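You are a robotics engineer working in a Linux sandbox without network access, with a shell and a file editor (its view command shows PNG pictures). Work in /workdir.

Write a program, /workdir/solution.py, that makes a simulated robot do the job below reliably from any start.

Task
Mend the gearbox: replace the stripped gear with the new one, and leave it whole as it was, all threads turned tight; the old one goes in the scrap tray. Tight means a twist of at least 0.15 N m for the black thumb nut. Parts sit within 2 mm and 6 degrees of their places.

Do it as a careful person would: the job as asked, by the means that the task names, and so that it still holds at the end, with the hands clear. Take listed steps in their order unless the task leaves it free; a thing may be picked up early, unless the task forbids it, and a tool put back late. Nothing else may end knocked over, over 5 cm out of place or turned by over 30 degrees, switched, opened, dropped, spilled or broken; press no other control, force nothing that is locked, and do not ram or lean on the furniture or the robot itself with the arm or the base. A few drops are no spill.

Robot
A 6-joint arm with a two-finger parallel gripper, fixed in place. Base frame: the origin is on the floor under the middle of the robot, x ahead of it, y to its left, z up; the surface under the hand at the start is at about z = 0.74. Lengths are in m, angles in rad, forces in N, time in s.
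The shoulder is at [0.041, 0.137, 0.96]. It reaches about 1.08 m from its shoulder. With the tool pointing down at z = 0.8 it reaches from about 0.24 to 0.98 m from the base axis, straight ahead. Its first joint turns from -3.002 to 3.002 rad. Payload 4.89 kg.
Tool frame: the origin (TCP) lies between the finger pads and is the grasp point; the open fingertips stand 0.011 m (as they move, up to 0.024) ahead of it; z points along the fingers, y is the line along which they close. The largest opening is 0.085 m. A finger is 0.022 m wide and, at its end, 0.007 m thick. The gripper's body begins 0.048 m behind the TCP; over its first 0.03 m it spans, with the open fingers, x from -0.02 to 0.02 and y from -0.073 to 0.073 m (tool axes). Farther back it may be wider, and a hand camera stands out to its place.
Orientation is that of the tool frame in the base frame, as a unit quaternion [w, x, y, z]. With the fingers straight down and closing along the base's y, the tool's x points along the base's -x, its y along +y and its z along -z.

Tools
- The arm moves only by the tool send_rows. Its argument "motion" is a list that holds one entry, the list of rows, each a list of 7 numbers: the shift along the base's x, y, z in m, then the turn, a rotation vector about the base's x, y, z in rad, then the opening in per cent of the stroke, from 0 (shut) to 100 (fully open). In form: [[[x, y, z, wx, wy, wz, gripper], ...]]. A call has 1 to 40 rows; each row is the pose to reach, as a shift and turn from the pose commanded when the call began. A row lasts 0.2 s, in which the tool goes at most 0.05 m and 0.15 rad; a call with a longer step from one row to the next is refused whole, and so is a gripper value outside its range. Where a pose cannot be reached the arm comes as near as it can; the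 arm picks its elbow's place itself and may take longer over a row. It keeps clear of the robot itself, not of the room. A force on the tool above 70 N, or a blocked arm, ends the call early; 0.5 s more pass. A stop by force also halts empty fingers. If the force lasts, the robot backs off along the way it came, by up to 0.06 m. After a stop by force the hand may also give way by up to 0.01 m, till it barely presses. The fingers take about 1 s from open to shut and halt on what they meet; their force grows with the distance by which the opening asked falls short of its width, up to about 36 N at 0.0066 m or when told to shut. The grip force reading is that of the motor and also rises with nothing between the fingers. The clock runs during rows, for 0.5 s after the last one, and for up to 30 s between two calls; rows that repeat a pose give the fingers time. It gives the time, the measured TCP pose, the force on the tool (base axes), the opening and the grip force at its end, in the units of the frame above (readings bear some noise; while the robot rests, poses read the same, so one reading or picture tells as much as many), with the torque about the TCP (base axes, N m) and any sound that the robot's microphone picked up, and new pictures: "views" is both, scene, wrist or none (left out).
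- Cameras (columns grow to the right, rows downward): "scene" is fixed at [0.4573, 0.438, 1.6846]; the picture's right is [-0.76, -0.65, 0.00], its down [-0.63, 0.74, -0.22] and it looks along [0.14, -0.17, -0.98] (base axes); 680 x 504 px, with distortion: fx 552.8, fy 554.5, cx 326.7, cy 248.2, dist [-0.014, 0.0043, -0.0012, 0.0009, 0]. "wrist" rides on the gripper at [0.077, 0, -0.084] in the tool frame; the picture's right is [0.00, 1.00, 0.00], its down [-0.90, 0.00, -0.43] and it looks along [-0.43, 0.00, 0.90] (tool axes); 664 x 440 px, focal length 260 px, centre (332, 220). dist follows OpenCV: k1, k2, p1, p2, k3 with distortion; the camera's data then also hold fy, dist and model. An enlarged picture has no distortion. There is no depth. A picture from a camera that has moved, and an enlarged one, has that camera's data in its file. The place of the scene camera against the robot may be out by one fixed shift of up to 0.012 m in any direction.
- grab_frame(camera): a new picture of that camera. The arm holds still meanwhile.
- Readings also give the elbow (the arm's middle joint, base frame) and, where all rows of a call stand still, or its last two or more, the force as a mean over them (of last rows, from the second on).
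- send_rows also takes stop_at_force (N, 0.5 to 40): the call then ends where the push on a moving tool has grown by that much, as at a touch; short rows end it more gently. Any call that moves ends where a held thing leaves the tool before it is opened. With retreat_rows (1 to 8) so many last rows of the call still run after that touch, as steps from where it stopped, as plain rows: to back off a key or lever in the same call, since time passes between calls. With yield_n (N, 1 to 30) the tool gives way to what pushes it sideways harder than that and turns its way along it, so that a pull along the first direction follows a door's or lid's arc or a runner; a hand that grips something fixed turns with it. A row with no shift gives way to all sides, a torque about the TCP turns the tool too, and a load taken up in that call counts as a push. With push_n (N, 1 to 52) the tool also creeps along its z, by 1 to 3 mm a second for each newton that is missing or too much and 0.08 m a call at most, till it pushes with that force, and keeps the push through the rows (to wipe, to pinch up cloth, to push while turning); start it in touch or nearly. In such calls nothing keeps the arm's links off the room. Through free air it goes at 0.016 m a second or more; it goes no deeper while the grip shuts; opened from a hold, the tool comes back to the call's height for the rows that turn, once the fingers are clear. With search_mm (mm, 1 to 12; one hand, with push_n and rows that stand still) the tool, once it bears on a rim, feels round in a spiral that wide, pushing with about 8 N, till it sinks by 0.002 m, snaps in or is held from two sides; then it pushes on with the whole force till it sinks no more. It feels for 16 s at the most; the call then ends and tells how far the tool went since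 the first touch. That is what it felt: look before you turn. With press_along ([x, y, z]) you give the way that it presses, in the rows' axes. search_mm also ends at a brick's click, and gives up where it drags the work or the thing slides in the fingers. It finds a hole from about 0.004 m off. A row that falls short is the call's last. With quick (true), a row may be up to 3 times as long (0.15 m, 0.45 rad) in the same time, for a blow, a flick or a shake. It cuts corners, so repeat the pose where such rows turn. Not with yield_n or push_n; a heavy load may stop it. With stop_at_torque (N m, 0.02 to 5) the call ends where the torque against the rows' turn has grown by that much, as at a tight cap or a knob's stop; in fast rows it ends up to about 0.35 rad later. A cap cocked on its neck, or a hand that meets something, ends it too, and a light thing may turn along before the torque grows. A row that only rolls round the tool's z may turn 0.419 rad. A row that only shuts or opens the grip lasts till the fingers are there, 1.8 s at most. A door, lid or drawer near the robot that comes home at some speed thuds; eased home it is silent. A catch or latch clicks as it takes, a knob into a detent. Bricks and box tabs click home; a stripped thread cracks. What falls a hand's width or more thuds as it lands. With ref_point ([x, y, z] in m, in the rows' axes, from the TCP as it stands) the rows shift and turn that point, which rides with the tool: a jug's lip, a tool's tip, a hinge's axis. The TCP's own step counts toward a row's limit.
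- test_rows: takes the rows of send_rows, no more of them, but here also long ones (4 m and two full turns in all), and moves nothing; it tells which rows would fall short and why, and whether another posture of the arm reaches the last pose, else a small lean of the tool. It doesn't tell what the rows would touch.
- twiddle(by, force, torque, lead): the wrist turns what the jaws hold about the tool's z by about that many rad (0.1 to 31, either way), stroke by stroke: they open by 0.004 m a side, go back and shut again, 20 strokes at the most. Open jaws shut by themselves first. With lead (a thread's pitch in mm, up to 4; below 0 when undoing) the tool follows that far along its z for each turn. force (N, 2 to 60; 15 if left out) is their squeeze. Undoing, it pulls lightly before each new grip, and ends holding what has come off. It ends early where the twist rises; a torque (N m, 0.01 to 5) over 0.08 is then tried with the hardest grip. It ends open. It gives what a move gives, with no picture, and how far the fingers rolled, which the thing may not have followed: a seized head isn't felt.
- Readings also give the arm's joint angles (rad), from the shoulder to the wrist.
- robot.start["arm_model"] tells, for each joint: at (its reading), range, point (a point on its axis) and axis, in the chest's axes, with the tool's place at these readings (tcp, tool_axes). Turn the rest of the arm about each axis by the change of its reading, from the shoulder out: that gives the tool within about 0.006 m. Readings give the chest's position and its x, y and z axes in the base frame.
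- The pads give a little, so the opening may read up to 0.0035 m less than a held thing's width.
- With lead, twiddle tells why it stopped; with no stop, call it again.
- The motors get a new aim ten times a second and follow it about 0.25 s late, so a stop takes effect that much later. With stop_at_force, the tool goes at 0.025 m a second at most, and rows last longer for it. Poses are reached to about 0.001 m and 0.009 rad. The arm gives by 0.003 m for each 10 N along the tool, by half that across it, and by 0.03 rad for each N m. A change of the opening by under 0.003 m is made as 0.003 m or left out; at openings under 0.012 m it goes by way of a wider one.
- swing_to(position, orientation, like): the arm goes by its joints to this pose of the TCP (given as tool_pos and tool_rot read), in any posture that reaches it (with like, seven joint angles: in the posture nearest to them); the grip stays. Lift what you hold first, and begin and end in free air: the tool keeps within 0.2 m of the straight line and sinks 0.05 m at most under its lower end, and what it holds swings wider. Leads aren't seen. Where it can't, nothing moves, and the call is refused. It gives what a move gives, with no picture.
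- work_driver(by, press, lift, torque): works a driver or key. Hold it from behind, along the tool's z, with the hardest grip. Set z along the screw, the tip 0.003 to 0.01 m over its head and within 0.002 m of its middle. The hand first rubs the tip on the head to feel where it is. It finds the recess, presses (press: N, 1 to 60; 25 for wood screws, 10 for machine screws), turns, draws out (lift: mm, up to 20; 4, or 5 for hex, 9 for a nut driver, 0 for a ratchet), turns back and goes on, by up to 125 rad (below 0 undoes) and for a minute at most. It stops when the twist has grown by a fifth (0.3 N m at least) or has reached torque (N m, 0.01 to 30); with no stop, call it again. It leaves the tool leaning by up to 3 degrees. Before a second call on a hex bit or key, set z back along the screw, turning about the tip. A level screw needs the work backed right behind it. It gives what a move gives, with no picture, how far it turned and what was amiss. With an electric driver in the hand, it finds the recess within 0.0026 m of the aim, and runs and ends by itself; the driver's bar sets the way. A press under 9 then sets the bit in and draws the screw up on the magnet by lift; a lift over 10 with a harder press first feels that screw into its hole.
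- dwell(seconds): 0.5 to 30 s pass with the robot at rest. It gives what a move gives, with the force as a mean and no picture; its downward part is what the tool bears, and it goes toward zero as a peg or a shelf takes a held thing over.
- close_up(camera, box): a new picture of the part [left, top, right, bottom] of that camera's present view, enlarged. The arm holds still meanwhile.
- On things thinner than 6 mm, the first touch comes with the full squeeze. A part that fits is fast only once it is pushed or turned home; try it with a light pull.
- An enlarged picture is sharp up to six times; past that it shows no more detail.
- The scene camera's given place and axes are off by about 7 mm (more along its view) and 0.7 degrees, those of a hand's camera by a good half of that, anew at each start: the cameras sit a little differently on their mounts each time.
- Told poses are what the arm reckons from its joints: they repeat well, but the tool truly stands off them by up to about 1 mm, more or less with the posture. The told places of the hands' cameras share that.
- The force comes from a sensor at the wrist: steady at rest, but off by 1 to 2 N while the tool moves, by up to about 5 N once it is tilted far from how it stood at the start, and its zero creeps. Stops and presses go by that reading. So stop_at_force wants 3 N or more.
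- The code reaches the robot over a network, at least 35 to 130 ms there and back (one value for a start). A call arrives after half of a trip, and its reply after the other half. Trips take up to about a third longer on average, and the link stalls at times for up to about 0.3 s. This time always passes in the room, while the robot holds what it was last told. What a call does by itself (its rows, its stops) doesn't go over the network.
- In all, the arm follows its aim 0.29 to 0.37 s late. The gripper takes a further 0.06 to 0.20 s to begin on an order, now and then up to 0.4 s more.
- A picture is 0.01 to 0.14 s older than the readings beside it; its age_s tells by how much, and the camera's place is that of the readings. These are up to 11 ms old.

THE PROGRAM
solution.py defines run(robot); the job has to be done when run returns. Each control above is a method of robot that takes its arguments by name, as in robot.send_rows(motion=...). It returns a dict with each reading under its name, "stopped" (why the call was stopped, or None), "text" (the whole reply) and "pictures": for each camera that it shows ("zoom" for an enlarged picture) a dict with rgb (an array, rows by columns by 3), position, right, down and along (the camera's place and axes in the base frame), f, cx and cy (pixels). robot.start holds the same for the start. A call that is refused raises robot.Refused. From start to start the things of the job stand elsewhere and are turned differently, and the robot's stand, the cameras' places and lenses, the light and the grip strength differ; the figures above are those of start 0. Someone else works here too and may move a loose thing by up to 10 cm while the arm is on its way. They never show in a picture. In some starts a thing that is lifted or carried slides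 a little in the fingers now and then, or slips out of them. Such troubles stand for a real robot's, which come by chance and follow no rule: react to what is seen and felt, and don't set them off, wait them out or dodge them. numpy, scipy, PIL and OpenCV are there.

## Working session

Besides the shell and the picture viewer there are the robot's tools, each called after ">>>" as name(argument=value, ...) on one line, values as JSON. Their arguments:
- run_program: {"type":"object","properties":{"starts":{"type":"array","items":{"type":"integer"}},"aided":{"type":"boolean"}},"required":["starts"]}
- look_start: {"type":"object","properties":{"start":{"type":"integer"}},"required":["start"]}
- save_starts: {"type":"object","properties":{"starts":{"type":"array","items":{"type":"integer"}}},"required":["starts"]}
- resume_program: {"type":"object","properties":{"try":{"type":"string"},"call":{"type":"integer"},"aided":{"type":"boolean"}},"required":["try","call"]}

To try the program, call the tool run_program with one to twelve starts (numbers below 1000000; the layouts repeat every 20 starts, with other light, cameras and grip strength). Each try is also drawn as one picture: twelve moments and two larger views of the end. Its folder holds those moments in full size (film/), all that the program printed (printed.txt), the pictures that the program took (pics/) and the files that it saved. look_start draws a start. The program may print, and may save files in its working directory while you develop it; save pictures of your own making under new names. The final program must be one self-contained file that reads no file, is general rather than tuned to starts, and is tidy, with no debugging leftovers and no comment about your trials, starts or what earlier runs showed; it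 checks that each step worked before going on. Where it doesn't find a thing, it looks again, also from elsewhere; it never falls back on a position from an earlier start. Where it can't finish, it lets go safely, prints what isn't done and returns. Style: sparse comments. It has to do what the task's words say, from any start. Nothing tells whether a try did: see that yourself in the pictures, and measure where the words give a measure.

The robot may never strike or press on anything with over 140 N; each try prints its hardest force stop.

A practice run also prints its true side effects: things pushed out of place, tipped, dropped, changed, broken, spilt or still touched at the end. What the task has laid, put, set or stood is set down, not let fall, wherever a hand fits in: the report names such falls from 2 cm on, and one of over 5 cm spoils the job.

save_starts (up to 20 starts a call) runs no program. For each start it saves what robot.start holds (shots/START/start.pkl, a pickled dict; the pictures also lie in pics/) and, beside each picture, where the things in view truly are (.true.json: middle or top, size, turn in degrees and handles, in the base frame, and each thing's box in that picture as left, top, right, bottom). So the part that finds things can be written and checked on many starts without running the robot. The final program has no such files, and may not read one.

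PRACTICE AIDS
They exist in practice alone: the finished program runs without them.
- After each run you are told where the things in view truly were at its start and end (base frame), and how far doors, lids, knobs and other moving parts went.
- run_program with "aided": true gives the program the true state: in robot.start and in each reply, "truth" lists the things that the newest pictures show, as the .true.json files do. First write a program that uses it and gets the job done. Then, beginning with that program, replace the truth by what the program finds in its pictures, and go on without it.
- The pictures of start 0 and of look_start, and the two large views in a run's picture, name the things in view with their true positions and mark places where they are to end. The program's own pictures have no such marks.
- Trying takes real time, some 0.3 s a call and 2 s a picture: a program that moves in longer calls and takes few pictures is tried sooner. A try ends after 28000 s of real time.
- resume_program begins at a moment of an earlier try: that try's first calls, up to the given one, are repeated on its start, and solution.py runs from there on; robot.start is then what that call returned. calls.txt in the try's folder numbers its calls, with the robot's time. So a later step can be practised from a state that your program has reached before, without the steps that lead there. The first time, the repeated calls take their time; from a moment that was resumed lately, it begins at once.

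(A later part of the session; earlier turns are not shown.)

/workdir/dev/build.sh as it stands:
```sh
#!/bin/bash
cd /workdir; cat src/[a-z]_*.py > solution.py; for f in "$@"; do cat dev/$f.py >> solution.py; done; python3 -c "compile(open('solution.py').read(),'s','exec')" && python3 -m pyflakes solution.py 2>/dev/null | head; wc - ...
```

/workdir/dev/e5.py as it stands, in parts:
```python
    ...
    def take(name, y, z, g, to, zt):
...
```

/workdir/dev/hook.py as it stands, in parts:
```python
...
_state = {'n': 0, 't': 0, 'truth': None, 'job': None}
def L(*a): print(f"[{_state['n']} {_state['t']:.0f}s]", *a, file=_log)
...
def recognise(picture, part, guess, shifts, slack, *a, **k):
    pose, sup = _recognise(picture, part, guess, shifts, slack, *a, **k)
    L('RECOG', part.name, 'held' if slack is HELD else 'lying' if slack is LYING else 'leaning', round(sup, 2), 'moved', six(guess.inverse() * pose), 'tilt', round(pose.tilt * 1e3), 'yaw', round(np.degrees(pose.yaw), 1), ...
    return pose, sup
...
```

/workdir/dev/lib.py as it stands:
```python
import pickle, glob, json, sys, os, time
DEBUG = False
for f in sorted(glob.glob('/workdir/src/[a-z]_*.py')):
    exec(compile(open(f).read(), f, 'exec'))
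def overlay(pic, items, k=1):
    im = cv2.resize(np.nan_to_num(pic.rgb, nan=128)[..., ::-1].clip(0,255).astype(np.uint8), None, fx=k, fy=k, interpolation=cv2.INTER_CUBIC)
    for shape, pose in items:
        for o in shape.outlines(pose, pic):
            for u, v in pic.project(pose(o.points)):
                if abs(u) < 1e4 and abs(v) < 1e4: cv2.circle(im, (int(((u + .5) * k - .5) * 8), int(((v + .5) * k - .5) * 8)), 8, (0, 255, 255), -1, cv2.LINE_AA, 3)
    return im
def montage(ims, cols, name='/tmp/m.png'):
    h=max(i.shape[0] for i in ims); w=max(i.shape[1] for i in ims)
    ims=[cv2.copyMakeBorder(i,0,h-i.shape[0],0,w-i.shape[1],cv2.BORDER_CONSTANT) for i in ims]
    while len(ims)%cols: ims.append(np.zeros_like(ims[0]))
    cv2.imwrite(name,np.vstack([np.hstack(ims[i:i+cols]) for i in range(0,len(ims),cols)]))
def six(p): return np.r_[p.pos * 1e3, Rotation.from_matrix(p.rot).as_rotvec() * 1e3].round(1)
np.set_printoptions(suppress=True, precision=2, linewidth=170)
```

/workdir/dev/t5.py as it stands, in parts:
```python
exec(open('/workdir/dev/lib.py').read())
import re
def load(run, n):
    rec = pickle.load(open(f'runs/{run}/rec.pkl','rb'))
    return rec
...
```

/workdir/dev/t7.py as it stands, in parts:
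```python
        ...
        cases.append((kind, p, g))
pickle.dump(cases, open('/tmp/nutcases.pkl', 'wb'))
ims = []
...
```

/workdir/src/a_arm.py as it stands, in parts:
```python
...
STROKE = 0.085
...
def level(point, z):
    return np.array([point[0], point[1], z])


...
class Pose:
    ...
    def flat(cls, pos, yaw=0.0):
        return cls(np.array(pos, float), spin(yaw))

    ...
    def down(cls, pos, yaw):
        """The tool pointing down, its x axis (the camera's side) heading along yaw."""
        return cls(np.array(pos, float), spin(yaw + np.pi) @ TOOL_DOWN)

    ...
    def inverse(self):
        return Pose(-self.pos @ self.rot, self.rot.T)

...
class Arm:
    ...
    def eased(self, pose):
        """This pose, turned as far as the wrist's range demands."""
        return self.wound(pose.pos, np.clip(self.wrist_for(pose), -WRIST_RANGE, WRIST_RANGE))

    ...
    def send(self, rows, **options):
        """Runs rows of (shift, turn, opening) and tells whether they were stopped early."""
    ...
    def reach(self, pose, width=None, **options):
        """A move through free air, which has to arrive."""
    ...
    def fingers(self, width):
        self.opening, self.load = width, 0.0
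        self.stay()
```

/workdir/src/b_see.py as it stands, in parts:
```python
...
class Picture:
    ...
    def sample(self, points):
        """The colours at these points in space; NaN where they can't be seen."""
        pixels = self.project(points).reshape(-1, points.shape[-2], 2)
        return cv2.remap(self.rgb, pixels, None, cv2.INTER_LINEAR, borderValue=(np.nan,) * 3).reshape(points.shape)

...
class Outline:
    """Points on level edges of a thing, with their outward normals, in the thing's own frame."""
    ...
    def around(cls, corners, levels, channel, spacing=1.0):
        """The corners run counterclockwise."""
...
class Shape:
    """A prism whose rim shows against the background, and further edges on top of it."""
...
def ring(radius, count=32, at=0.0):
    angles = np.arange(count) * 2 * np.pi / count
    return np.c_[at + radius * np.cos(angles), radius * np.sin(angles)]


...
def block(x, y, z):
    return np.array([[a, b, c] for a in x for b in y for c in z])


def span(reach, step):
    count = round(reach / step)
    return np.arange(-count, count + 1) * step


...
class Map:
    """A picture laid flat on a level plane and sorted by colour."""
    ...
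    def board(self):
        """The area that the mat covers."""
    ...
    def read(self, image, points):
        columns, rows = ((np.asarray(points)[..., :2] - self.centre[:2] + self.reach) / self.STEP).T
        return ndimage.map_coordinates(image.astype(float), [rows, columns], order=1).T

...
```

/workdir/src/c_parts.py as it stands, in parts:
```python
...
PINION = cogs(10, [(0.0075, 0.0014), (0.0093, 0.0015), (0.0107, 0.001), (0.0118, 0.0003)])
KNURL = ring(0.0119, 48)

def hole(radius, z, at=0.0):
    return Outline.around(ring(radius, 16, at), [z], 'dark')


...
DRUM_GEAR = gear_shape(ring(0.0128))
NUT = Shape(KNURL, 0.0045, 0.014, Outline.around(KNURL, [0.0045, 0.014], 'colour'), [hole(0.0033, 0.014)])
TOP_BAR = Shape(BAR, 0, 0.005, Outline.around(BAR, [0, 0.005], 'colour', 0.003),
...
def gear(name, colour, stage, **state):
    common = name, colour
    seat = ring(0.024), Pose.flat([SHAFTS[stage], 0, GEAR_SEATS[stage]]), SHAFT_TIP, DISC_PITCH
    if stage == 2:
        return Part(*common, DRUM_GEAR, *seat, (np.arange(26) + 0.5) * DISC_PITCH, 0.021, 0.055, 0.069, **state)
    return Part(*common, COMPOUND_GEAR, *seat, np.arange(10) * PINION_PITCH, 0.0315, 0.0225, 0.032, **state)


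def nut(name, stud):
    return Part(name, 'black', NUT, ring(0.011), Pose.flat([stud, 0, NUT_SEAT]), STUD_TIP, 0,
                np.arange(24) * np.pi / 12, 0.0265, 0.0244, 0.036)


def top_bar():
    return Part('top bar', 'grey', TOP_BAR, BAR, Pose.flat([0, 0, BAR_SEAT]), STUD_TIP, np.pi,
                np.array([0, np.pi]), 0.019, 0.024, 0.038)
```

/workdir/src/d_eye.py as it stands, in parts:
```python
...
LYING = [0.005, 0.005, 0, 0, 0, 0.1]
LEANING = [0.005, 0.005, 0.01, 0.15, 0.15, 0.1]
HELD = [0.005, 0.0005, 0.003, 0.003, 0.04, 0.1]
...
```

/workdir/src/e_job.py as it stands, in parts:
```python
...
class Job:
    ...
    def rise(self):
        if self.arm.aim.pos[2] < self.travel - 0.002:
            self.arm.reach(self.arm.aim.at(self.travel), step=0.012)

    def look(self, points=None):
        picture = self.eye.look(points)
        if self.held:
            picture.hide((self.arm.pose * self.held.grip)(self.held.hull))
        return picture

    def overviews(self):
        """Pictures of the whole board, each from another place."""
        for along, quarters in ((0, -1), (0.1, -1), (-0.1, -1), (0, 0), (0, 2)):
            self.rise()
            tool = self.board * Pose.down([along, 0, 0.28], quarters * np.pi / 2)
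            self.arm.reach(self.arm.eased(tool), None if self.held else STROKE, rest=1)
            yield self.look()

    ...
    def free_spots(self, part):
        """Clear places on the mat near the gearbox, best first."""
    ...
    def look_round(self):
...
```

View /tmp/m.png

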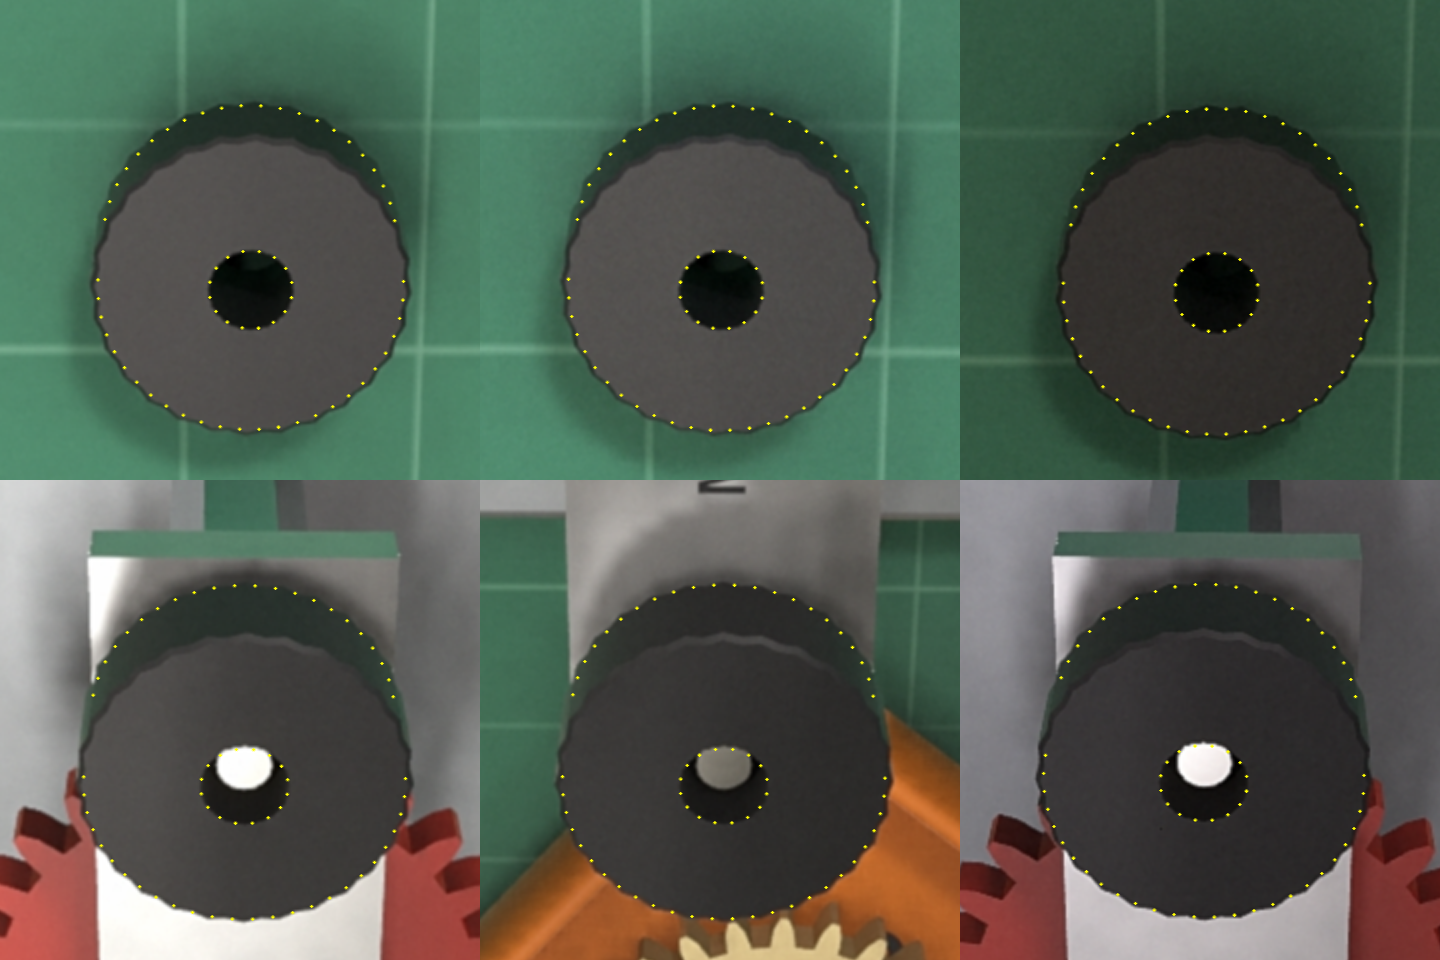

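```bash
cd /workdir && cat > dev/t8.py <<'E'
exec(open('/workdir/dev/lib.py').read())
cases = pickle.load(open('/tmp/nutcases.pkl', 'rb'))
for rad, lo, hi, hr in ((0.01225,.0045,.014,.0033),(0.0123,.0055,.0135,.0033),(0.01225,.0052,.0135,.0033),(0.01225,.0055,.0137,.0033),(0.0122,.005,.0135,.0032),(0.01225,.0055,.0135,.0032)):
    K = ring(rad, 48)
    part = nut('n', 0); part.shape = Shape(K, lo, hi, Outline.around(K, [lo, hi], 'colour'), [hole(hr, 0.014)])
    out = {'held': [], 'mat': [], 'bar': []}
    for kind, p, guess in cases:
        if kind == 'held':
            pose, s = recognise(p, part, guess, block(span(0.004, 0.001), [0], span(0.002, 0.002)), HELD, heading=guess.yaw)
            s2 = s
        else:
            p0, s2 = recognise(p, part, guess, block(span(0.002, 0.001), span(0.002, 0.001), [0]), LYING)
            pose, s = recognise(p, part, p0, block([0], [0], [0]), LEANING); guess = p0
        out[kind].append(np.r_[six(guess.inverse()*pose)[[0,2,4]], s2])
    print(rad, lo, hi, hr)
    for k, o in out.items(): o = np.array(o); print('   ', k, o.mean(0), o.std(0), o[:, -1].min())
E
python3 dev/t8.py; python3 -c "import mujoco; print(mujoco.__version__)"
```

```text
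0.01225 0.0045 0.014 0.0033
    held [-1.47 -1.88 -2.77  0.98] [0.39 0.36 3.99 0.07] 0.7346938775510204
    mat [-0.12 -0.07  9.7   0.94] [0.21 0.69 5.59 0.06] 0.78125
    bar [ -0.27  -0.97 -33.83   0.85] [0.2  0.31 3.93 0.04] 0.75
0.0123 0.0055 0.0135 0.0033
    held [0.47 0.63 2.12 0.98] [0.33 0.41 2.87 0.08] 0.723404255319149
    mat [0.55 1.56 0.55 0.96] [0.16 0.62 9.38 0.05] 0.765625
    bar [ 0.64  0.97 -4.91  0.91] [0.21 0.32 2.93 0.03] 0.8125
0.01225 0.0052 0.0135 0.0033
    held [0.07 0.27 9.85 0.98] [0.35 0.4  2.6  0.08] 0.7021276595744681
    mat [0.6  1.89 7.07 0.95] [0.18 0.68 9.33 0.05] 0.765625
    bar [0.57 0.95 0.25 0.91] [0.2  0.32 2.86 0.02] 0.828125
0.01225 0.0055 0.0137 0.0033
    held [ 0.69  0.7  -8.56  0.98] [0.32 0.42 2.78 0.08] 0.723404255319149
    mat [ 0.75  1.83 -7.54  0.96] [0.16 0.63 9.31 0.05] 0.765625
    bar [  0.86   1.14 -18.8    0.91] [0.23 0.33 3.34 0.03] 0.796875
0.0122 0.005 0.0135 0.0032
    held [-0.01  0.28 12.65  0.98] [0.39 0.42 4.21 0.08] 0.7021276595744681
    mat [ 0.75  2.73 23.19  0.91] [0.23 0.78 7.33 0.05] 0.71875
    bar [  0.88   1.29 -10.05   0.89] [0.21 0.32 3.12 0.05] 0.71875
0.01225 0.0055 0.0135 0.0032
    held [0.63 0.9  7.67 0.98] [0.33 0.4  2.14 0.08] 0.723404255319149
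    mat [ 0.77  2.5  11.77  0.91] [0.25 0.72 8.74 0.05] 0.765625
    bar [  1.17   1.62 -15.17   0.85] [0.26 0.34 4.26 0.06] 0.640625
3.10.0
```

```bash
cd /workdir && python3 - <<'E'
s=open('src/c_parts.py').read()
s=s.replace('ring(0.0119, 48)','ring(0.01235, 48)').replace("Shape(KNURL, 0.0045, 0.014, Outline.around(KNURL, [0.0045, 0.014], 'colour')","Shape(KNURL, 0.0053, 0.0135, Outline.around(KNURL, [0.0053, 0.0135], 'colour')")
open('src/c_parts.py','w').write(s)
E
cat > dev/drop.py <<'E'

_rng = np.random.default_rng()
_data = []
def _key(part): return {'red gear': 'red drum'}.get(part.name, 'nut' if 'nut' in part.name else part.name)
def _drop(self, part, take, lo, hi):
    try:
        self.look_round()
        before = [t['centre'] for t in _state['truth'] if _key(part) in t['name'] and t['centre'][2] < 0.8] if 'nut' in part.name else []
        take(part)
    except Failed as e:
        L('SKIP', part.name, e); self.held = None; self.arm.fingers(0.085); self.rise(); return
    arm = self.arm
    dest = self.rests.pos if part is self.bar else self.frame(part.place.pos) if part is self.gears[0] else next(self.free_spots(part)).pos
    shift = level(dest, arm.aim.pos[2]) - arm.aim.pos
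    n = int(_rng.integers(4, 12)); n = max(n, int(np.linalg.norm(shift) / 0.04) + 1)
    share = _rng.uniform(lo, hi)
    k = max(0, int(round(share * n)) - 1)
    arm.load = 0; self.held = None
    arm.send([(shift * (i + 1) / n, np.zeros(3), 0 if i < k else part.width + 0.012) for i in range(n)])
    self.robot.dwell(seconds=1.5)
    part.mounted = False
    found = None
    for pic in self.overviews():
        ts = [t for t in _state['truth'] if _key(part) in t['name'] and 'centre' in t]
        if 'nut' in part.name:
            other = [self.frame(p.place.pos) + [0, 0, 0.007] for p in self.nuts if p.mounted] + before
            ts = [t for t in ts if all(np.linalg.norm(np.array(t['centre']) - o) > 0.004 for o in other)]
        if ts: found = ts[0]; break
    if not found: L('DROP', part.name, 'lost'); return
    c = np.array(found['centre'])
    part.pose = Pose.flat(c)
    L('DROP', part.name, round(share, 2), 'at', (self.frame.inverse()(c) * 1e3).round().tolist(), 'tilt', found['tilt'], 'yaw', found['yaw'], found['size'])
    pics = [pic]
    r = part.radius + 0.03
    for q in range(4):
        try:
            arm.reach(arm.eased(Pose.down(level(c, self.travel + 0.02), self.frame.yaw + q * np.pi / 2)), STROKE, rest=2)
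            pics.append(self.look(c + block((-r, r), (-r, r), (-0.01, 0.01))))
        except Failed: pass
    _data.append(dict(name=part.name, truth=found, all=_state['truth'], frame=(self.frame.pos, self.frame.rot), board=(self.board.pos, self.board.rot),
                      pics=[dict(rgb=p.rgb.astype(np.float16), pos=p.camera.pos, rot=p.camera.rot, f=p.f, centre=p.centre) for p in pics]))
    pickle.dump(_data, open('drops.pkl', 'wb'))
def _steps(self):
    new, blue, red = self.gears
    s = [('find', self.find_gearbox)]
    s += [('d', partial(_drop, self, p, self.unscrew, 0.05, 0.6)) for p in self.nuts]
    s += [('d', partial(_drop, self, self.bar, self.pick, 0.1, 0.8))]
    s += [('d', partial(_drop, self, p, self.pick, 0.05, 0.7)) for p in (red, blue, self.old)]
    s += [('d', partial(_drop, self, new, self.pick, 0.4, 1))]
    return s
Job.steps = _steps
E
dev/build.sh hook drop
```

```text
1286 solution.py
```

>>> run_program(starts=[21,22,23,24,26,29,31,37], aided=true)

```text
start 21: the program ran to its end; ended at 354 s after 215 calls; force stops 0; side effects: none; picture: runs/015_start21/film.png
truly, at the start (base frame, m): new gear middle [0.678, 0.177, 0.757], turned -164.0 degrees; blue gear middle [0.617, 0.39, 0.806], turned -90.0 degrees; red drum gear middle [0.617, 0.354, 0.813], turned -90.0 degrees; top bar middle [0.617, 0.4, 0.824], turned -90.0 degrees; black thumb nut middle [0.617, 0.49, 0.834], turned -90.0 degrees; black thumb nut middle [0.617, 0.31, 0.834], turned -90.0 degrees; stripped gear middle [0.618, 0.427, 0.799], turned -90.0 degrees; scrap top [0.642, 0.645, 0.753], turned -90.0 degrees; teal club t-shirt middle [0.619, -0.131, 0.772], its own corners (two of the hem, then the upper outer ends) [[0.615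, -0.052, 0.741], [0.623, -0.124, 0.741], [0.521, -0.18, 0.741], [0.696, -0.076, 0.741]], the middle of its top edge [0.597, -0.215, 0.745], 20% lying open; blue lead middle [0.835, -0.093, 0.743]; blue plug middle [0.809, -0.202, 0.746], turned -180.0 degrees
truly, at the end (base frame, m): new gear middle [0.663, 0.229, 0.757], turned -34.0 degrees; blue gear middle [0.617, 0.39, 0.806], turned -90.0 degrees; red drum gear middle [0.617, 0.354, 0.813], turned -90.0 degrees; top bar middle [0.618, 0.4, 0.833], turned -91.0 degrees; black thumb nut middle [0.581, 0.559, 0.756], turned -2.0 degrees; black thumb nut middle [0.489, 0.36, 0.756], turned -59.0 degrees; stripped gear middle [0.618, 0.427, 0.799], turned -90.0 degrees; scrap top [0.642, 0.645, 0.753], turned -90.0 degrees; motor pinion middle [0.617, 0.463, 0.794], turned to -0.0 degrees (shut 0.0, open 360.0); gearbox frame middle [0.617, 0.4, 0.793], turned -90.0 degrees; gearbox project board middle [0.632, 0.4, 0.75], turned -90.0 degrees; gearbox leaflet middle [0.9, 0.4, 0.873], turned -90.0 degrees; scrap tray middle [0.642, 0.645, 0.759], turned -90.0 degrees
truly, parts that move: motor pinion turns from 0 (shut) to 360 (open) degrees: -0 at the start, -0 to -0 on the way, -0 at the end
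The gearbox is mended.

start 22: the program ran to its end; ended at 370 s after 229 calls; force stops 0; side effects: gb worn was dropped, not set down; picture: runs/015_start22/film.png
truly, at the start (base frame, m): new gear middle [0.58, 0.076, 0.757], turned 70.0 degrees; blue gear middle [0.617, 0.29, 0.806], turned -90.0 degrees; red drum gear middle [0.617, 0.254, 0.813], turned -90.0 degrees; top bar middle [0.617, 0.3, 0.824], turned -90.0 degrees; black thumb nut middle [0.617, 0.39, 0.834], turned -90.0 degrees; black thumb nut middle [0.617, 0.21, 0.834], turned -90.0 degrees; stripped gear middle [0.618, 0.327, 0.799], turned -90.0 degrees; scrap top [0.588, 0.477, 0.753], turned -88.0 degrees; motor pinion middle [0.617, 0.363, 0.794], turned to -0.0 degrees (shut 0.0, open 360.0); gearbox frame middle [0.617, 0.3, 0.793], turned -90.0 degrees; gearbox project board middle [0.632, 0.3, 0.75], turned -90.0 degrees; scrap tray middle [0.588, 0.477, 0.759], turned -88.0 degrees; gearbox leaflet middle [0.9, 0.3, 0.873], turned -90.0 degrees
truly, at the end (base frame, m): new gear middle [0.518, 0.258, 0.762], turned 55.0 degrees; blue gear middle [0.768, 0.361, 0.757], turned 162.0 degrees; red drum gear middle [0.696, 0.276, 0.757], turned -140.0 degrees; top bar middle [0.569, 0.3, 0.759], turned -90.0 degrees; black thumb nut middle [0.599, 0.487, 0.76], turned 61.0 degrees; black thumb nut middle [0.55, 0.167, 0.759], turned 61.0 degrees; stripped gear middle [0.651, 0.382, 0.769], turned 49.0 degrees; scrap top [0.589, 0.479, 0.753], turned -88.0 degrees; motor pinion middle [0.617, 0.363, 0.794], turned to 1.5 degrees (shut 0.0, open 360.0); gearbox frame middle [0.617, 0.3, 0.793], turned -90.0 degrees; gearbox project board middle [0.632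, 0.3, 0.75], turned -90.0 degrees; gearbox leaflet middle [0.9, 0.3, 0.873], turned -90.0 degrees; scrap tray middle [0.589, 0.479, 0.759], turned -88.0 degrees
truly, parts that move: motor pinion turns from 0 (shut) to 360 (open) degrees: -0 at the start, -0 to 1.5 on the way, 1.5 at the end
The gearbox is mended.

start 23: the program ran to its end; ended at 390 s after 229 calls; force stops 0; side effects: gb worn was dropped, not set down; picture: runs/015_start23/film.png
truly, at the start (base frame, m): new gear middle [0.617, 0.191, 0.757], turned -30.0 degrees; blue gear middle [0.617, 0.34, 0.806], turned -90.0 degrees; red drum gear middle [0.617, 0.304, 0.813], turned -90.0 degrees; top bar middle [0.617, 0.35, 0.824], turned -90.0 degrees; black thumb nut middle [0.617, 0.44, 0.834], turned -90.0 degrees; black thumb nut middle [0.617, 0.26, 0.834], turned -90.0 degrees; stripped gear middle [0.618, 0.377, 0.799], turned -90.0 degrees; scrap top [0.644, 0.536, 0.753], turned -158.0 degrees; gearbox frame middle [0.617, 0.35, 0.793], turned -90.0 degrees; gearbox project board middle [0.632, 0.35, 0.75], turned -90.0 degrees; motor pinion middle [0.617, 0.413, 0.794], turned to -0.0 degrees (shut 0.0, open 360.0); teal club t-shirt middle [0.619, -0.181, 0.772], its own corners (two of the hem, then the upper outer ends) [[0.615, -0.102, 0.741], [0.623, -0.174, 0.741], [0.521, -0.23, 0.741], [0.696, -0.126, 0.741]], the middle of its top edge [0.597, -0.265, 0.745], 20% lying open
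truly, at the end (base frame, m): new gear middle [0.615, 0.325, 0.788], turned 18.0 degrees; blue gear middle [0.679, 0.371, 0.764], turned -78.0 degrees; red drum gear middle [0.67, 0.302, 0.765], turned -99.0 degrees; top bar middle [0.542, 0.356, 0.762], turned -104.0 degrees; black thumb nut middle [0.586, 0.492, 0.756], turned -3.0 degrees; black thumb nut middle [0.616, 0.221, 0.756], turned 8.0 degrees; stripped gear middle [0.705, 0.413, 0.762], turned -116.0 degrees; scrap top [0.644, 0.536, 0.753], turned -158.0 degrees; motor pinion middle [0.617, 0.413, 0.794], turned to -1.1 degrees (shut 0.0, open 360.0); gearbox frame middle [0.617, 0.35, 0.793], turned -90.0 degrees; gearbox project board middle [0.632, 0.35, 0.75], turned -90.0 degrees; scrap tray middle [0.644, 0.536, 0.759], turned -158.0 degrees; gearbox leaflet middle [0.9, 0.35, 0.873], turned -90.0 degrees
truly, parts that move: motor pinion turns from 0 (shut) to 360 (open) degrees: -0 at the start, -1.1 to -0 on the way, -1.1 at the end
The gearbox is mended.

start 24: the program ran to its end; ended at 374 s after 229 calls; force stops 0; side effects: none; picture: runs/015_start24/film.png
truly, at the start (base frame, m): new gear middle [0.596, 0.175, 0.757], turned 103.0 degrees; blue gear middle [0.617, 0.39, 0.806], turned -90.0 degrees; red drum gear middle [0.617, 0.354, 0.813], turned -90.0 degrees; top bar middle [0.617, 0.4, 0.824], turned -90.0 degrees; black thumb nut middle [0.617, 0.49, 0.834], turned -90.0 degrees; black thumb nut middle [0.617, 0.31, 0.834], turned -90.0 degrees; stripped gear middle [0.618, 0.427, 0.799], turned -90.0 degrees; scrap top [0.642, 0.645, 0.753], turned -90.0 degrees; teal club t-shirt middle [0.619, -0.131, 0.772], its own corners (two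 of the hem, then the upper outer ends) [[0.615, -0.052, 0.741], [0.623, -0.124, 0.741], [0.521, -0.18, 0.741], [0.696, -0.076, 0.741]], the middle of its top edge [0.597, -0.215, 0.745], 20% lying open; blue lead middle [0.835, -0.093, 0.743]; blue plug middle [0.809, -0.202, 0.746], turned -180.0 degrees; green lead middle [0.889, 0.095, 0.743]
truly, at the end (base frame, m): new gear middle [0.549, 0.249, 0.757], turned 167.0 degrees; blue gear middle [0.682, 0.42, 0.763], turned -79.0 degrees; red drum gear middle [0.687, 0.349, 0.763], turned -74.0 degrees; top bar middle [0.551, 0.415, 0.763], turned -97.0 degrees; black thumb nut middle [0.489, 0.537, 0.761], turned -50.0 degrees; black thumb nut middle [0.539, 0.382, 0.758], turned -76.0 degrees; stripped gear middle [0.686, 0.464, 0.764], turned -84.0 degrees; scrap top [0.642, 0.645, 0.753], turned -90.0 degrees; motor pinion middle [0.617, 0.463, 0.794], turned to 0.0 degrees (shut 0.0, open 360.0); gearbox frame middle [0.617, 0.4, 0.793], turned -90.0 degrees; gearbox project board middle [0.632, 0.4, 0.75], turned -90.0 degrees; gearbox leaflet middle [0.907, 0.416, 0.873], turned -90.0 degrees; scrap tray middle [0.642, 0.645, 0.759], turned -90.0 degrees
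truly, parts that move: motor pinion turns from 0 (shut) to 360 (open) degrees: -0 at the start, -0 to -0 on the way, 0 at the end
The gearbox is mended.

start 26: the program ran to its end; ended at 399 s after 240 calls; force stops 0; side effects: none; picture: runs/015_start26/film.png
truly, at the start (base frame, m): new gear middle [0.667, 0.165, 0.757], turned -139.0 degrees; blue gear middle [0.617, 0.44, 0.806], turned -90.0 degrees; red drum gear middle [0.617, 0.403, 0.813], turned -90.0 degrees; top bar middle [0.617, 0.45, 0.824], turned -90.0 degrees; black thumb nut middle [0.617, 0.54, 0.834], turned -90.0 degrees; black thumb nut middle [0.617, 0.36, 0.834], turned -90.0 degrees; stripped gear middle [0.618, 0.476, 0.799], turned -90.0 degrees; scrap top [0.642, 0.695, 0.753], turned -90.0 degrees
truly, at the end (base frame, m): new gear middle [0.626, 0.312, 0.757], turned -139.0 degrees; blue gear middle [0.673, 0.475, 0.765], turned -93.0 degrees; red drum gear middle [0.684, 0.4, 0.763], turned -96.0 degrees; top bar middle [0.506, 0.46, 0.757], turned -103.0 degrees; black thumb nut middle [0.571, 0.579, 0.756], turned -23.0 degrees; black thumb nut middle [0.567, 0.333, 0.756], turned 5.0 degrees; stripped gear middle [0.743, 0.394, 0.757], turned -165.0 degrees; scrap top [0.642, 0.695, 0.753], turned -90.0 degrees; motor pinion middle [0.617, 0.513, 0.794], turned to 0.0 degrees (shut 0.0, open 360.0); gearbox frame middle [0.617, 0.45, 0.793], turned -90.0 degrees; gearbox project board middle [0.632, 0.45, 0.75], turned -90.0 degrees; gearbox leaflet middle [0.9, 0.45, 0.873], turned -90.0 degrees; scrap tray middle [0.642, 0.695, 0.759], turned -90.0 degrees
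truly, parts that move: motor pinion turns from 0 (shut) to 360 (open) degrees: -0 at the start, -0 to -0 on the way, 0 at the end
The gearbox is mended.

start 29: the program ran to its end; ended at 402 s after 234 calls; force stops 0; side effects: none; picture: runs/015_start29/film.png
truly, at the start (base frame, m): new gear middle [0.458, 0.466, 0.757], turned 167.0 degrees; blue gear middle [0.302, 0.641, 0.806], turned -45.0 degrees; red drum gear middle [0.328, 0.616, 0.813], turned -45.0 degrees; top bar middle [0.295, 0.648, 0.824], turned -45.0 degrees; black thumb nut middle [0.231, 0.712, 0.834], turned -45.0 degrees; black thumb nut middle [0.359, 0.585, 0.834], turned -45.0 degrees; stripped gear middle [0.277, 0.668, 0.799], turned -45.0 degrees; scrap top [0.139, 0.839, 0.753], turned -45.0 degrees; teal club t-shirt middle [0.672, 0.275, 0.772], its own corners (two of the hem, then the upper outer ends) [[0.613, 0.327, 0.741], [0.67, 0.282, 0.741], [0.637, 0.17, 0.741], [0.688, 0.368, 0.741]], the middle of its top edge [0.715, 0.199, 0.745], 20% lying open
truly, at the end (base frame, m): new gear middle [0.291, 0.651, 0.834], turned 167.0 degrees; blue gear middle [0.302, 0.642, 0.806], turned -46.0 degrees; red drum gear middle [0.354, 0.644, 0.769], turned -50.0 degrees; top bar middle [0.254, 0.607, 0.756], turned -45.0 degrees; black thumb nut middle [0.103, 0.743, 0.759], turned 93.0 degrees; black thumb nut middle [0.413, 0.49, 0.759], turned 40.0 degrees; stripped gear middle [0.277, 0.668, 0.799], turned -45.0 degrees; scrap top [0.139, 0.839, 0.753], turned -45.0 degrees; motor pinion middle [0.25, 0.693, 0.794], turned to 0.0 degrees (shut 0.0, open 360.0); gearbox frame middle [0.295, 0.648, 0.793], turned -45.0 degrees; gearbox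 project board middle [0.305, 0.659, 0.75], turned -45.0 degrees; gearbox leaflet middle [0.494, 0.86, 0.873], turned -44.0 degrees; scrap tray middle [0.139, 0.839, 0.759], turned -45.0 degrees
truly, parts that move: motor pinion turns from 0 (shut) to 360 (open) degrees: -0 at the start, -0 to -0 on the way, 0 at the end
The gearbox is mended.

start 31: the program ran to its end; ended at 361 s after 222 calls; force stops 0; side effects: none; picture: runs/015_start31/film.png
truly, at the start (base frame, m): new gear middle [0.718, 0.069, 0.757], turned 124.0 degrees; blue gear middle [0.717, 0.29, 0.806], turned -90.0 degrees; red drum gear middle [0.717, 0.253, 0.813], turned -90.0 degrees; top bar middle [0.717, 0.3, 0.824], turned -90.0 degrees; black thumb nut middle [0.717, 0.39, 0.834], turned -90.0 degrees; black thumb nut middle [0.717, 0.21, 0.834], turned -90.0 degrees; stripped gear middle [0.718, 0.326, 0.799], turned -90.0 degrees; scrap top [0.708, 0.489, 0.753], turned -130.0 degrees; motor pinion middle [0.717, 0.363, 0.794], turned to -0.0 degrees (shut 0.0, open 360.0); gearbox frame middle [0.717, 0.3, 0.793], turned -90.0 degrees; gearbox project board middle [0.732, 0.3, 0.75], turned -90.0 degrees
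truly, at the end (base frame, m): new gear middle [0.716, 0.134, 0.757], turned -131.0 degrees; blue gear middle [0.778, 0.291, 0.764], turned -92.0 degrees; red drum gear middle [0.843, 0.36, 0.757], turned 15.0 degrees; top bar middle [0.662, 0.295, 0.751], turned -89.0 degrees; black thumb nut middle [0.672, 0.432, 0.756], turned 49.0 degrees; black thumb nut middle [0.664, 0.179, 0.756], turned -8.0 degrees; stripped gear middle [0.719, 0.327, 0.799], turned -90.0 degrees; scrap top [0.708, 0.49, 0.753], turned -130.0 degrees; motor pinion middle [0.717, 0.363, 0.794], turned to -0.0 degrees (shut 0.0, open 360.0); gearbox frame middle [0.717, 0.3, 0.793], turned -90.0 degrees; gearbox project board middle [0.732, 0.3, 0.75], turned -90.0 degrees; gearbox leaflet middle [1.0, 0.3, 0.873], turned -90.0 degrees; scrap tray middle [0.708, 0.49, 0.759], turned -130.0 degrees
truly, parts that move: motor pinion turns from 0 (shut) to 360 (open) degrees: -0 at the start, -0 to -0 on the way, -0 at the end
The gearbox is mended.

start 37: the program ran to its end; ended at 393 s after 229 calls; force stops 0; side effects: gb worn was dropped, not set down; picture: runs/015_start37/film.png
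truly, at the start (base frame, m): new gear middle [0.578, 0.172, 0.757], turned 69.0 degrees; blue gear middle [0.617, 0.39, 0.806], turned -90.0 degrees; red drum gear middle [0.617, 0.354, 0.813], turned -90.0 degrees; top bar middle [0.617, 0.4, 0.824], turned -90.0 degrees; black thumb nut middle [0.617, 0.49, 0.834], turned -90.0 degrees; black thumb nut middle [0.617, 0.31, 0.834], turned -90.0 degrees; stripped gear middle [0.618, 0.427, 0.799], turned -90.0 degrees; scrap top [0.614, 0.586, 0.753], turned -17.0 degrees; teal club t-shirt middle [0.619, -0.131, 0.772], its own corners (two of the hem, then the upper outer ends) [[0.615, -0.052, 0.741], [0.623, -0.124, 0.741], [0.521, -0.18, 0.741], [0.696, -0.076, 0.741]], the middle of its top edge [0.597, -0.215, 0.745], 20% lying open; gearbox frame middle [0.617, 0.4, 0.793], turned -90.0 degrees; gearbox project board middle [0.632, 0.4, 0.75], turned -90.0 degrees; motor pinion middle [0.617, 0.463, 0.794], turned to -0.0 degrees (shut 0.0, open 360.0); green lead middle [0.889, 0.095, 0.743]
truly, at the end (base frame, m): new gear middle [0.499, 0.423, 0.757], turned 55.0 degrees; blue gear middle [0.714, 0.465, 0.757], turned -81.0 degrees; red drum gear middle [0.749, 0.335, 0.757], turned -60.0 degrees; top bar middle [0.561, 0.425, 0.751], turned -91.0 degrees; black thumb nut middle [0.537, 0.482, 0.756], turned -129.0 degrees; black thumb nut middle [0.438, 0.298, 0.752], turned 60.0 degrees; stripped gear middle [0.756, 0.412, 0.757], turned -123.0 degrees; scrap top [0.614, 0.586, 0.753], turned -17.0 degrees; motor pinion middle [0.617, 0.463, 0.794], turned to -0.0 degrees (shut 0.0, open 360.0); gearbox frame middle [0.617, 0.4, 0.793], turned -90.0 degrees; gearbox project board middle [0.632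, 0.4, 0.75], turned -90.0 degrees; gearbox leaflet middle [0.903, 0.405, 0.873], turned -90.0 degrees; scrap tray middle [0.614, 0.586, 0.759], turned -17.0 degrees
truly, parts that move: motor pinion turns from 0 (shut) to 360 (open) degrees: -0 at the start, -0 to -0 on the way, -0 at the end
The gearbox is mended.
```

```bash
cd /workdir; grep -h -E "DROP|SKIP" runs/015*/log.txt | cut -d']' -f2- | sed 's/nut at the [a-z]* end/nut/' | sort | cut -c1-110; ls -la runs/015_start22/*.pkl
```

```text
 DROP blue gear 0.21 at [-61.0, 151.0, 9.0] tilt 180 yaw 162.0 [0.055, 0.055, 0.016]
 DROP blue gear 0.24 at [8.0, 3.0, 80.0] tilt 22 yaw -44.0 [0.055, 0.055, 0.016]
 DROP blue gear 0.43 at [-65.0, 97.0, 8.0] tilt 180 yaw -81.0 [0.055, 0.055, 0.016]
 DROP blue gear 0.56 at [-19.0, 61.0, 15.0] tilt 15 yaw -83.0 [0.055, 0.055, 0.016]
 DROP blue gear 0.66 at [-21.0, 61.0, 15.0] tilt 16 yaw -79.0 [0.055, 0.055, 0.016]
 DROP blue gear 0.66 at [9.0, 60.0, 15.0] tilt 16 yaw -92.0 [0.055, 0.055, 0.016]
 DROP blue gear 0.69 at [-24.0, 54.0, 17.0] tilt 19 yaw -94.0 [0.055, 0.055, 0.016]
 DROP new gear 0.45 at [139.0, 9.0, 8.0] tilt 0 yaw -139.0 [0.055, 0.055, 0.016]
 DROP new gear 0.52 at [151.0, -68.0, 8.0] tilt 180 yaw 167.0 [0.055, 0.055, 0.016]
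 DROP new gear 0.56 at [166.0, -2.0, 8.0] tilt 180 yaw -131.0 [0.055, 0.055, 0.016]
 DROP new gear 0.61 at [25.0, -2.0, 39.0] tilt 94 yaw 18.0 [0.055, 0.055, 0.016]
 DROP new gear 0.68 at [171.0, 46.0, 8.0] tilt 178 yaw -34.0 [0.055, 0.055, 0.016]
 DROP new gear 0.79 at [42.0, -99.0, 14.0] tilt 12 yaw 55.0 [0.055, 0.055, 0.016]
 DROP new gear 0.93 at [-23.0, -118.0, 8.0] tilt 0 yaw 55.0 [0.055, 0.055, 0.016]
 DROP new gear 0.97 at [-5.0, -1.0, 85.0] tilt 0 yaw 167.0 [0.055, 0.055, 0.016]
 DROP nut 0.1 at [40.0, -127.0, 7.0] tilt 0 yaw -59.0 [0.025, 0.024, 0.014]
 DROP nut 0.15 at [-90.0, 0.0, 91.0] tilt 0 yaw -1.0 [0.025, 0.024, 0.014]
 DROP nut 0.16 at [23.0, -64.0, 7.0] tilt 0 yaw -67.0 [0.025, 0.024, 0.014]
 DROP nut 0.24 at [-128.0, -45.0, 7.0] tilt 0 yaw -23.0 [0.025, 0.024, 0.014]
 DROP nut 0.3 at [127.0, 0.0, 11.0] tilt 161 yaw 9.0 [0.025, 0.024, 0.014]
 DROP nut 0.32 at [-142.0, -31.0, 7.0] tilt 180 yaw -3.0 [0.025, 0.024, 0.014]
 DROP nut 0.32 at [-203.0, -69.0, 10.0] tilt 48 yaw 93.0 [0.025, 0.024, 0.014]
 DROP nut 0.36 at [195.0, -28.0, 10.0] tilt 48 yaw 40.0 [0.025, 0.024, 0.014]
 DROP nut 0.37 at [-73.0, -60.0, 12.0] tilt 90 yaw -29.0 [0.025, 0.024, 0.014]
 DROP nut 0.39 at [118.0, -54.0, 7.0] tilt 0 yaw -12.0 [0.025, 0.024, 0.014]
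 DROP nut 0.43 at [-159.0, -36.0, 7.0] tilt 180 yaw -2.0 [0.025, 0.024, 0.014]
 DROP nut 0.46 at [-132.0, -46.0, 7.0] tilt 180 yaw 49.0 [0.025, 0.024, 0.014]
 DROP nut 0.49 at [133.0, -67.0, 11.0] tilt 48 yaw 61.0 [0.025, 0.024, 0.014]
 DROP nut 0.52 at [102.0, -179.0, 3.0] tilt 90 yaw 60.0 [0.025, 0.024, 0.014]
 DROP nut 0.52 at [118.0, -50.0, 7.0] tilt 0 yaw 5.0 [0.025, 0.024, 0.014]
 DROP nut 0.54 at [-187.0, -17.0, 12.0] tilt 0 yaw 61.0 [0.025, 0.024, 0.014]
 DROP red gear 0.13 at [24.0, 79.0, 9.0] tilt 180 yaw -140.0 [0.055, 0.055, 0.016]
 DROP red gear 0.19 at [-60.0, 125.0, 8.0] tilt 180 yaw 15.0 [0.055, 0.055, 0.016]
 DROP red gear 0.39 at [65.0, 132.0, 8.0] tilt 0 yaw -60.0 [0.055, 0.055, 0.016]
 DROP red gear 0.4 at [44.0, 39.0, 20.0] tilt 0 yaw -50.0 [0.055, 0.055, 0.016]
 DROP red gear 0.4 at [52.0, 70.0, 14.0] tilt 13 yaw -74.0 [0.055, 0.055, 0.016]
 DROP red gear 0.44 at [48.0, 53.0, 16.0] tilt 19 yaw -99.0 [0.055, 0.055, 0.016]
 DROP red gear 0.65 at [51.0, 67.0, 14.0] tilt 14 yaw -96.0 [0.055, 0.055, 0.016]
 DROP stripped gear 0.16 at [-82.0, 35.0, 21.0] tilt 180 yaw 49.0 [0.055, 0.052, 0.016]
 DROP stripped gear 0.22 at [-12.0, 139.0, 8.0] tilt 0 yaw -123.0 [0.055, 0.052, 0.016]
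 DROP stripped gear 0.54 at [-63.0, 88.0, 13.0] tilt 10 yaw -116.0 [0.055, 0.052, 0.016]
 DROP stripped gear 0.56 at [57.0, 127.0, 8.0] tilt 180 yaw -165.0 [0.055, 0.052, 0.016]
 DROP stripped gear 0.61 at [-63.0, 69.0, 15.0] tilt 16 yaw -84.0 [0.055, 0.052, 0.016]
 DROP top bar 0.19 at [-15.0, -66.0, 14.0] tilt 166 yaw -97.0 [0.204, 0.024, 0.005]
 DROP top bar 0.25 at [-9.0, -110.0, 9.0] tilt 3 yaw -103.0 [0.204, 0.024, 0.005]
 DROP top bar 0.29 at [-25.0, -56.0, 2.0] tilt 180 yaw -90.0 [0.204, 0.024, 0.005]
 DROP top bar 0.29 at [-6.0, -75.0, 13.0] tilt 1 yaw -104.0 [0.204, 0.024, 0.005]
 DROP top bar 0.35 at [4.0, -56.0, 2.0] tilt 180 yaw -89.0 [0.204, 0.024, 0.005]
 DROP top bar 0.43 at [0.0, -58.0, 7.0] tilt 157 yaw -45.0 [0.204, 0.024, 0.005]
 DROP top bar 0.47 at [0.0, -47.0, 12.0] tilt 48 yaw -90.0 [0.204, 0.024, 0.005]
 SKIP blue gear the blue gear is not in sight
 SKIP red gear the red gear is not in sight
 SKIP stripped gear the gearbox is not in sight
 SKIP stripped gear the stripped gear is not in sight
 SKIP stripped gear the stripped gear is not in sight
 SKIP top bar slipped out of the fingers
-rw-r--r-- 1 agent agent 61381115 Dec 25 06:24 runs/015_start22/drops.pkl
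-rw-r--r-- 1 agent agent   800700 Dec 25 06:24 runs/015_start22/rec.pkl
```

```bash
cd /workdir && cat > dev/dd.py <<'E'
exec(open('/workdir/dev/lib.py').read())
import os
def build():
    os.makedirs('/workdir/drops', exist_ok=True)
    k = len(glob.glob('/workdir/drops/*.pkl'))
    for f in sorted(glob.glob('/workdir/runs/*/drops.pkl')):
        for d in pickle.load(open(f, 'rb')):
            d['run'] = f.split('/')[-2]
            pickle.dump(d, open(f'/workdir/drops/{k:03d}.pkl', 'wb')); k += 1
        os.remove(f)
def case(k):
    d = pickle.load(open(f'/workdir/drops/{k:03d}.pkl', 'rb'))
    pics = []
    for p in d['pics']:
        q = Picture.__new__(Picture); q.rgb = p['rgb'].astype(np.float32); q.camera = q.told = Pose(p['pos'], p['rot']); q.f = p['f']; q.centre = p['centre']
        pics.append(q)
    d['pics'] = pics; d['frame'] = Pose(*d['frame']); d['board'] = Pose(*d['board'])
    n = d['name']
    d['part'] = nut(n, 0) if 'nut' in n else top_bar() if 'bar' in n else gear(n, {'new': 'white', 'stripped': 'tan'}.get(n.split()[0], n.split()[0]), 2 if 'red' in n else 0)
    return d
NCASES = len(glob.glob('/workdir/drops/*.pkl'))
E
python3 - <<'E'
exec(open('/workdir/dev/dd.py').read())
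build()
ims=[]
for k in range(len(glob.glob('/workdir/drops/*.pkl'))):
    d=case(k)
    p=d['pics'][2]
    im=cv2.resize(overlay(p,[])[:,112:552],(200,200),interpolation=cv2.INTER_AREA)
    cv2.putText(im,f"{k} {d['truth']['tilt']}",(2,14),0,0.5,(0,255,255),1)
    ims.append(im)
montage(ims,9)
E
```

```text
(no output)
```

View /tmp/m.png

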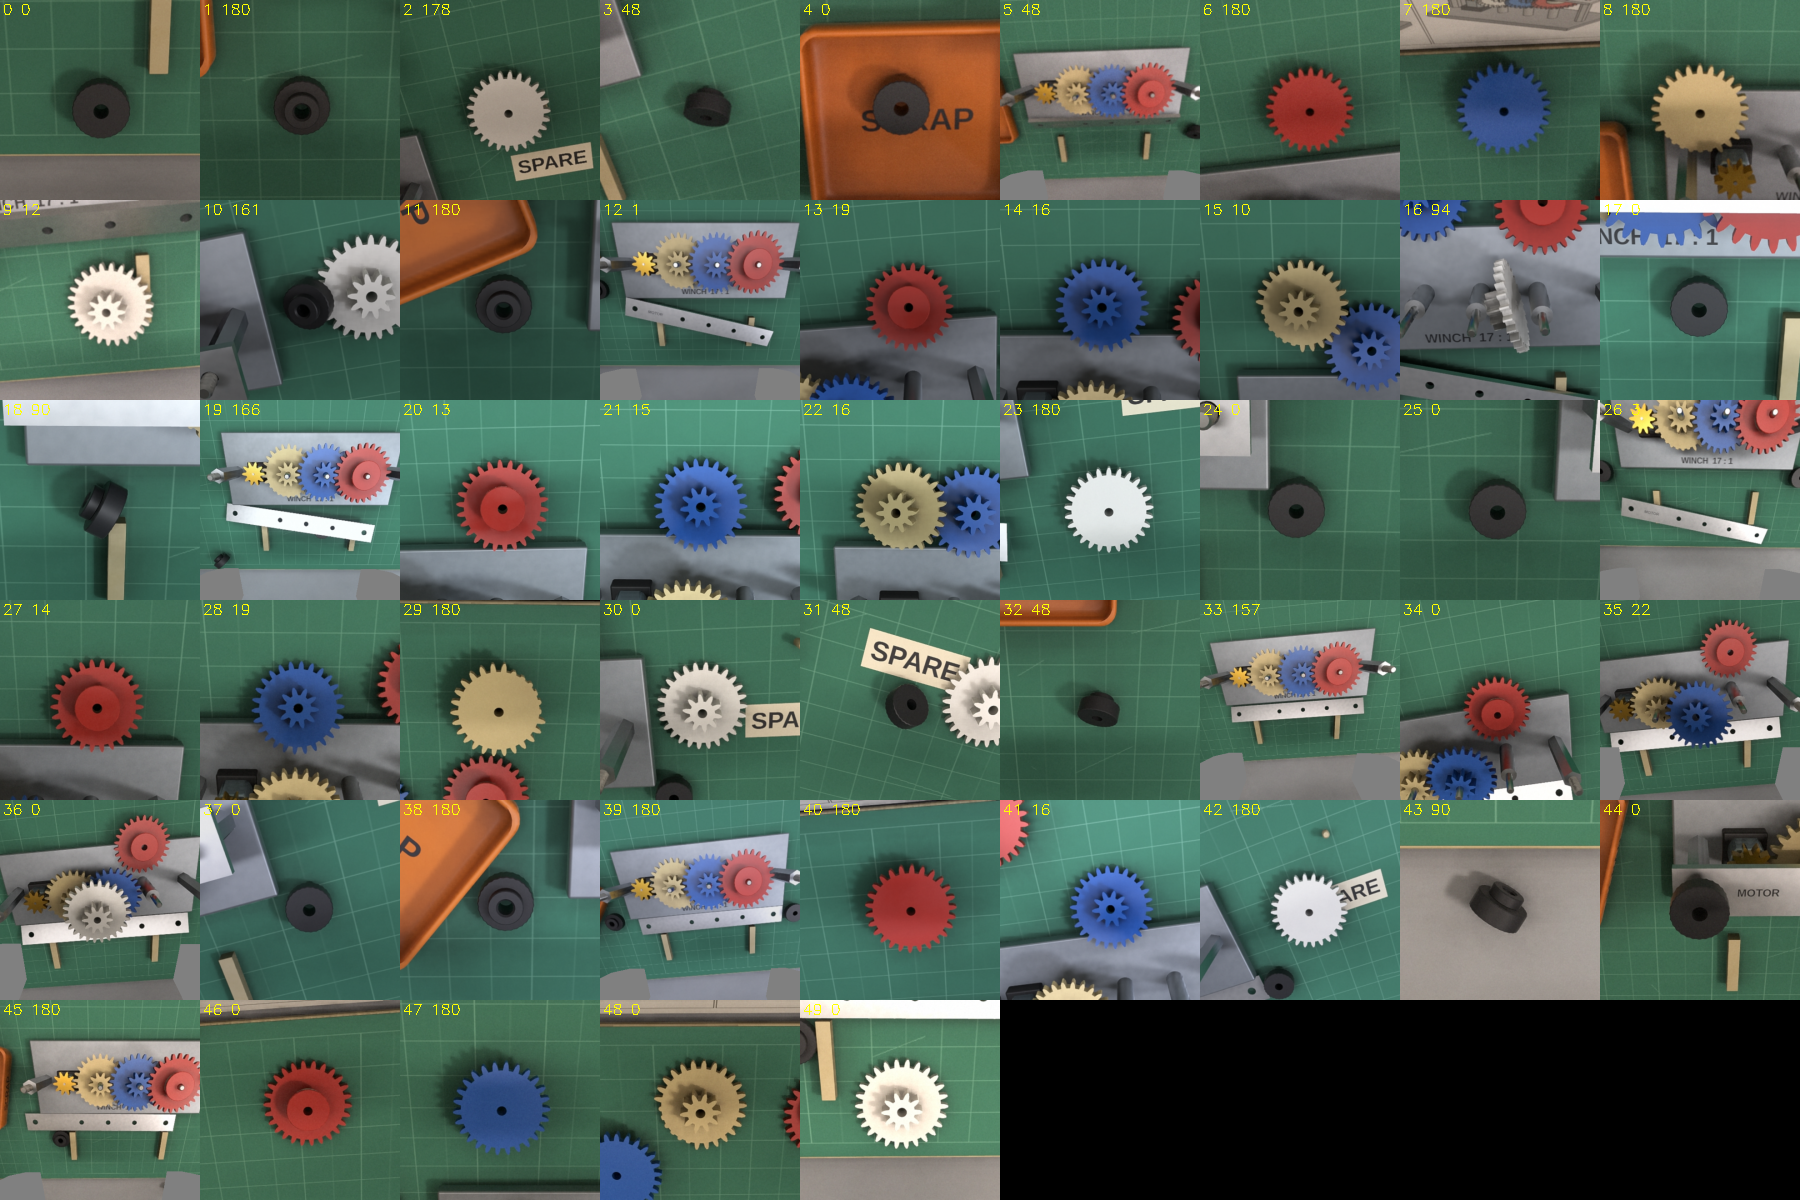

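```bash
cd /workdir && cat > dev/t9.py <<'E'
exec(open('/workdir/dev/dd.py').read())
ims=[]
for k in (2,9,16,30,36,42,8,15,3,10,18,43,44,5,33,45):
    d=case(k); c=np.array(d['truth']['centre'])
    for p in d['pics'][1:3]:
        m=Map(p,c,0.06 if 'bar' not in d['name'] else 0.12)
        rgb=np.nan_to_num(p.sample(m.points))[...,::-1].astype(np.uint8)
        ims+= [cv2.resize(rgb,(180,180),interpolation=cv2.INTER_NEAREST), cv2.resize(np.dstack([m.masks[d['part'].colour]*255]*3).astype(np.uint8),(180,180),interpolation=cv2.INTER_NEAREST)]
montage(ims,8)
E
rm /tmp/m.png; python3 dev/t9.py
```

```text
(no output)
```

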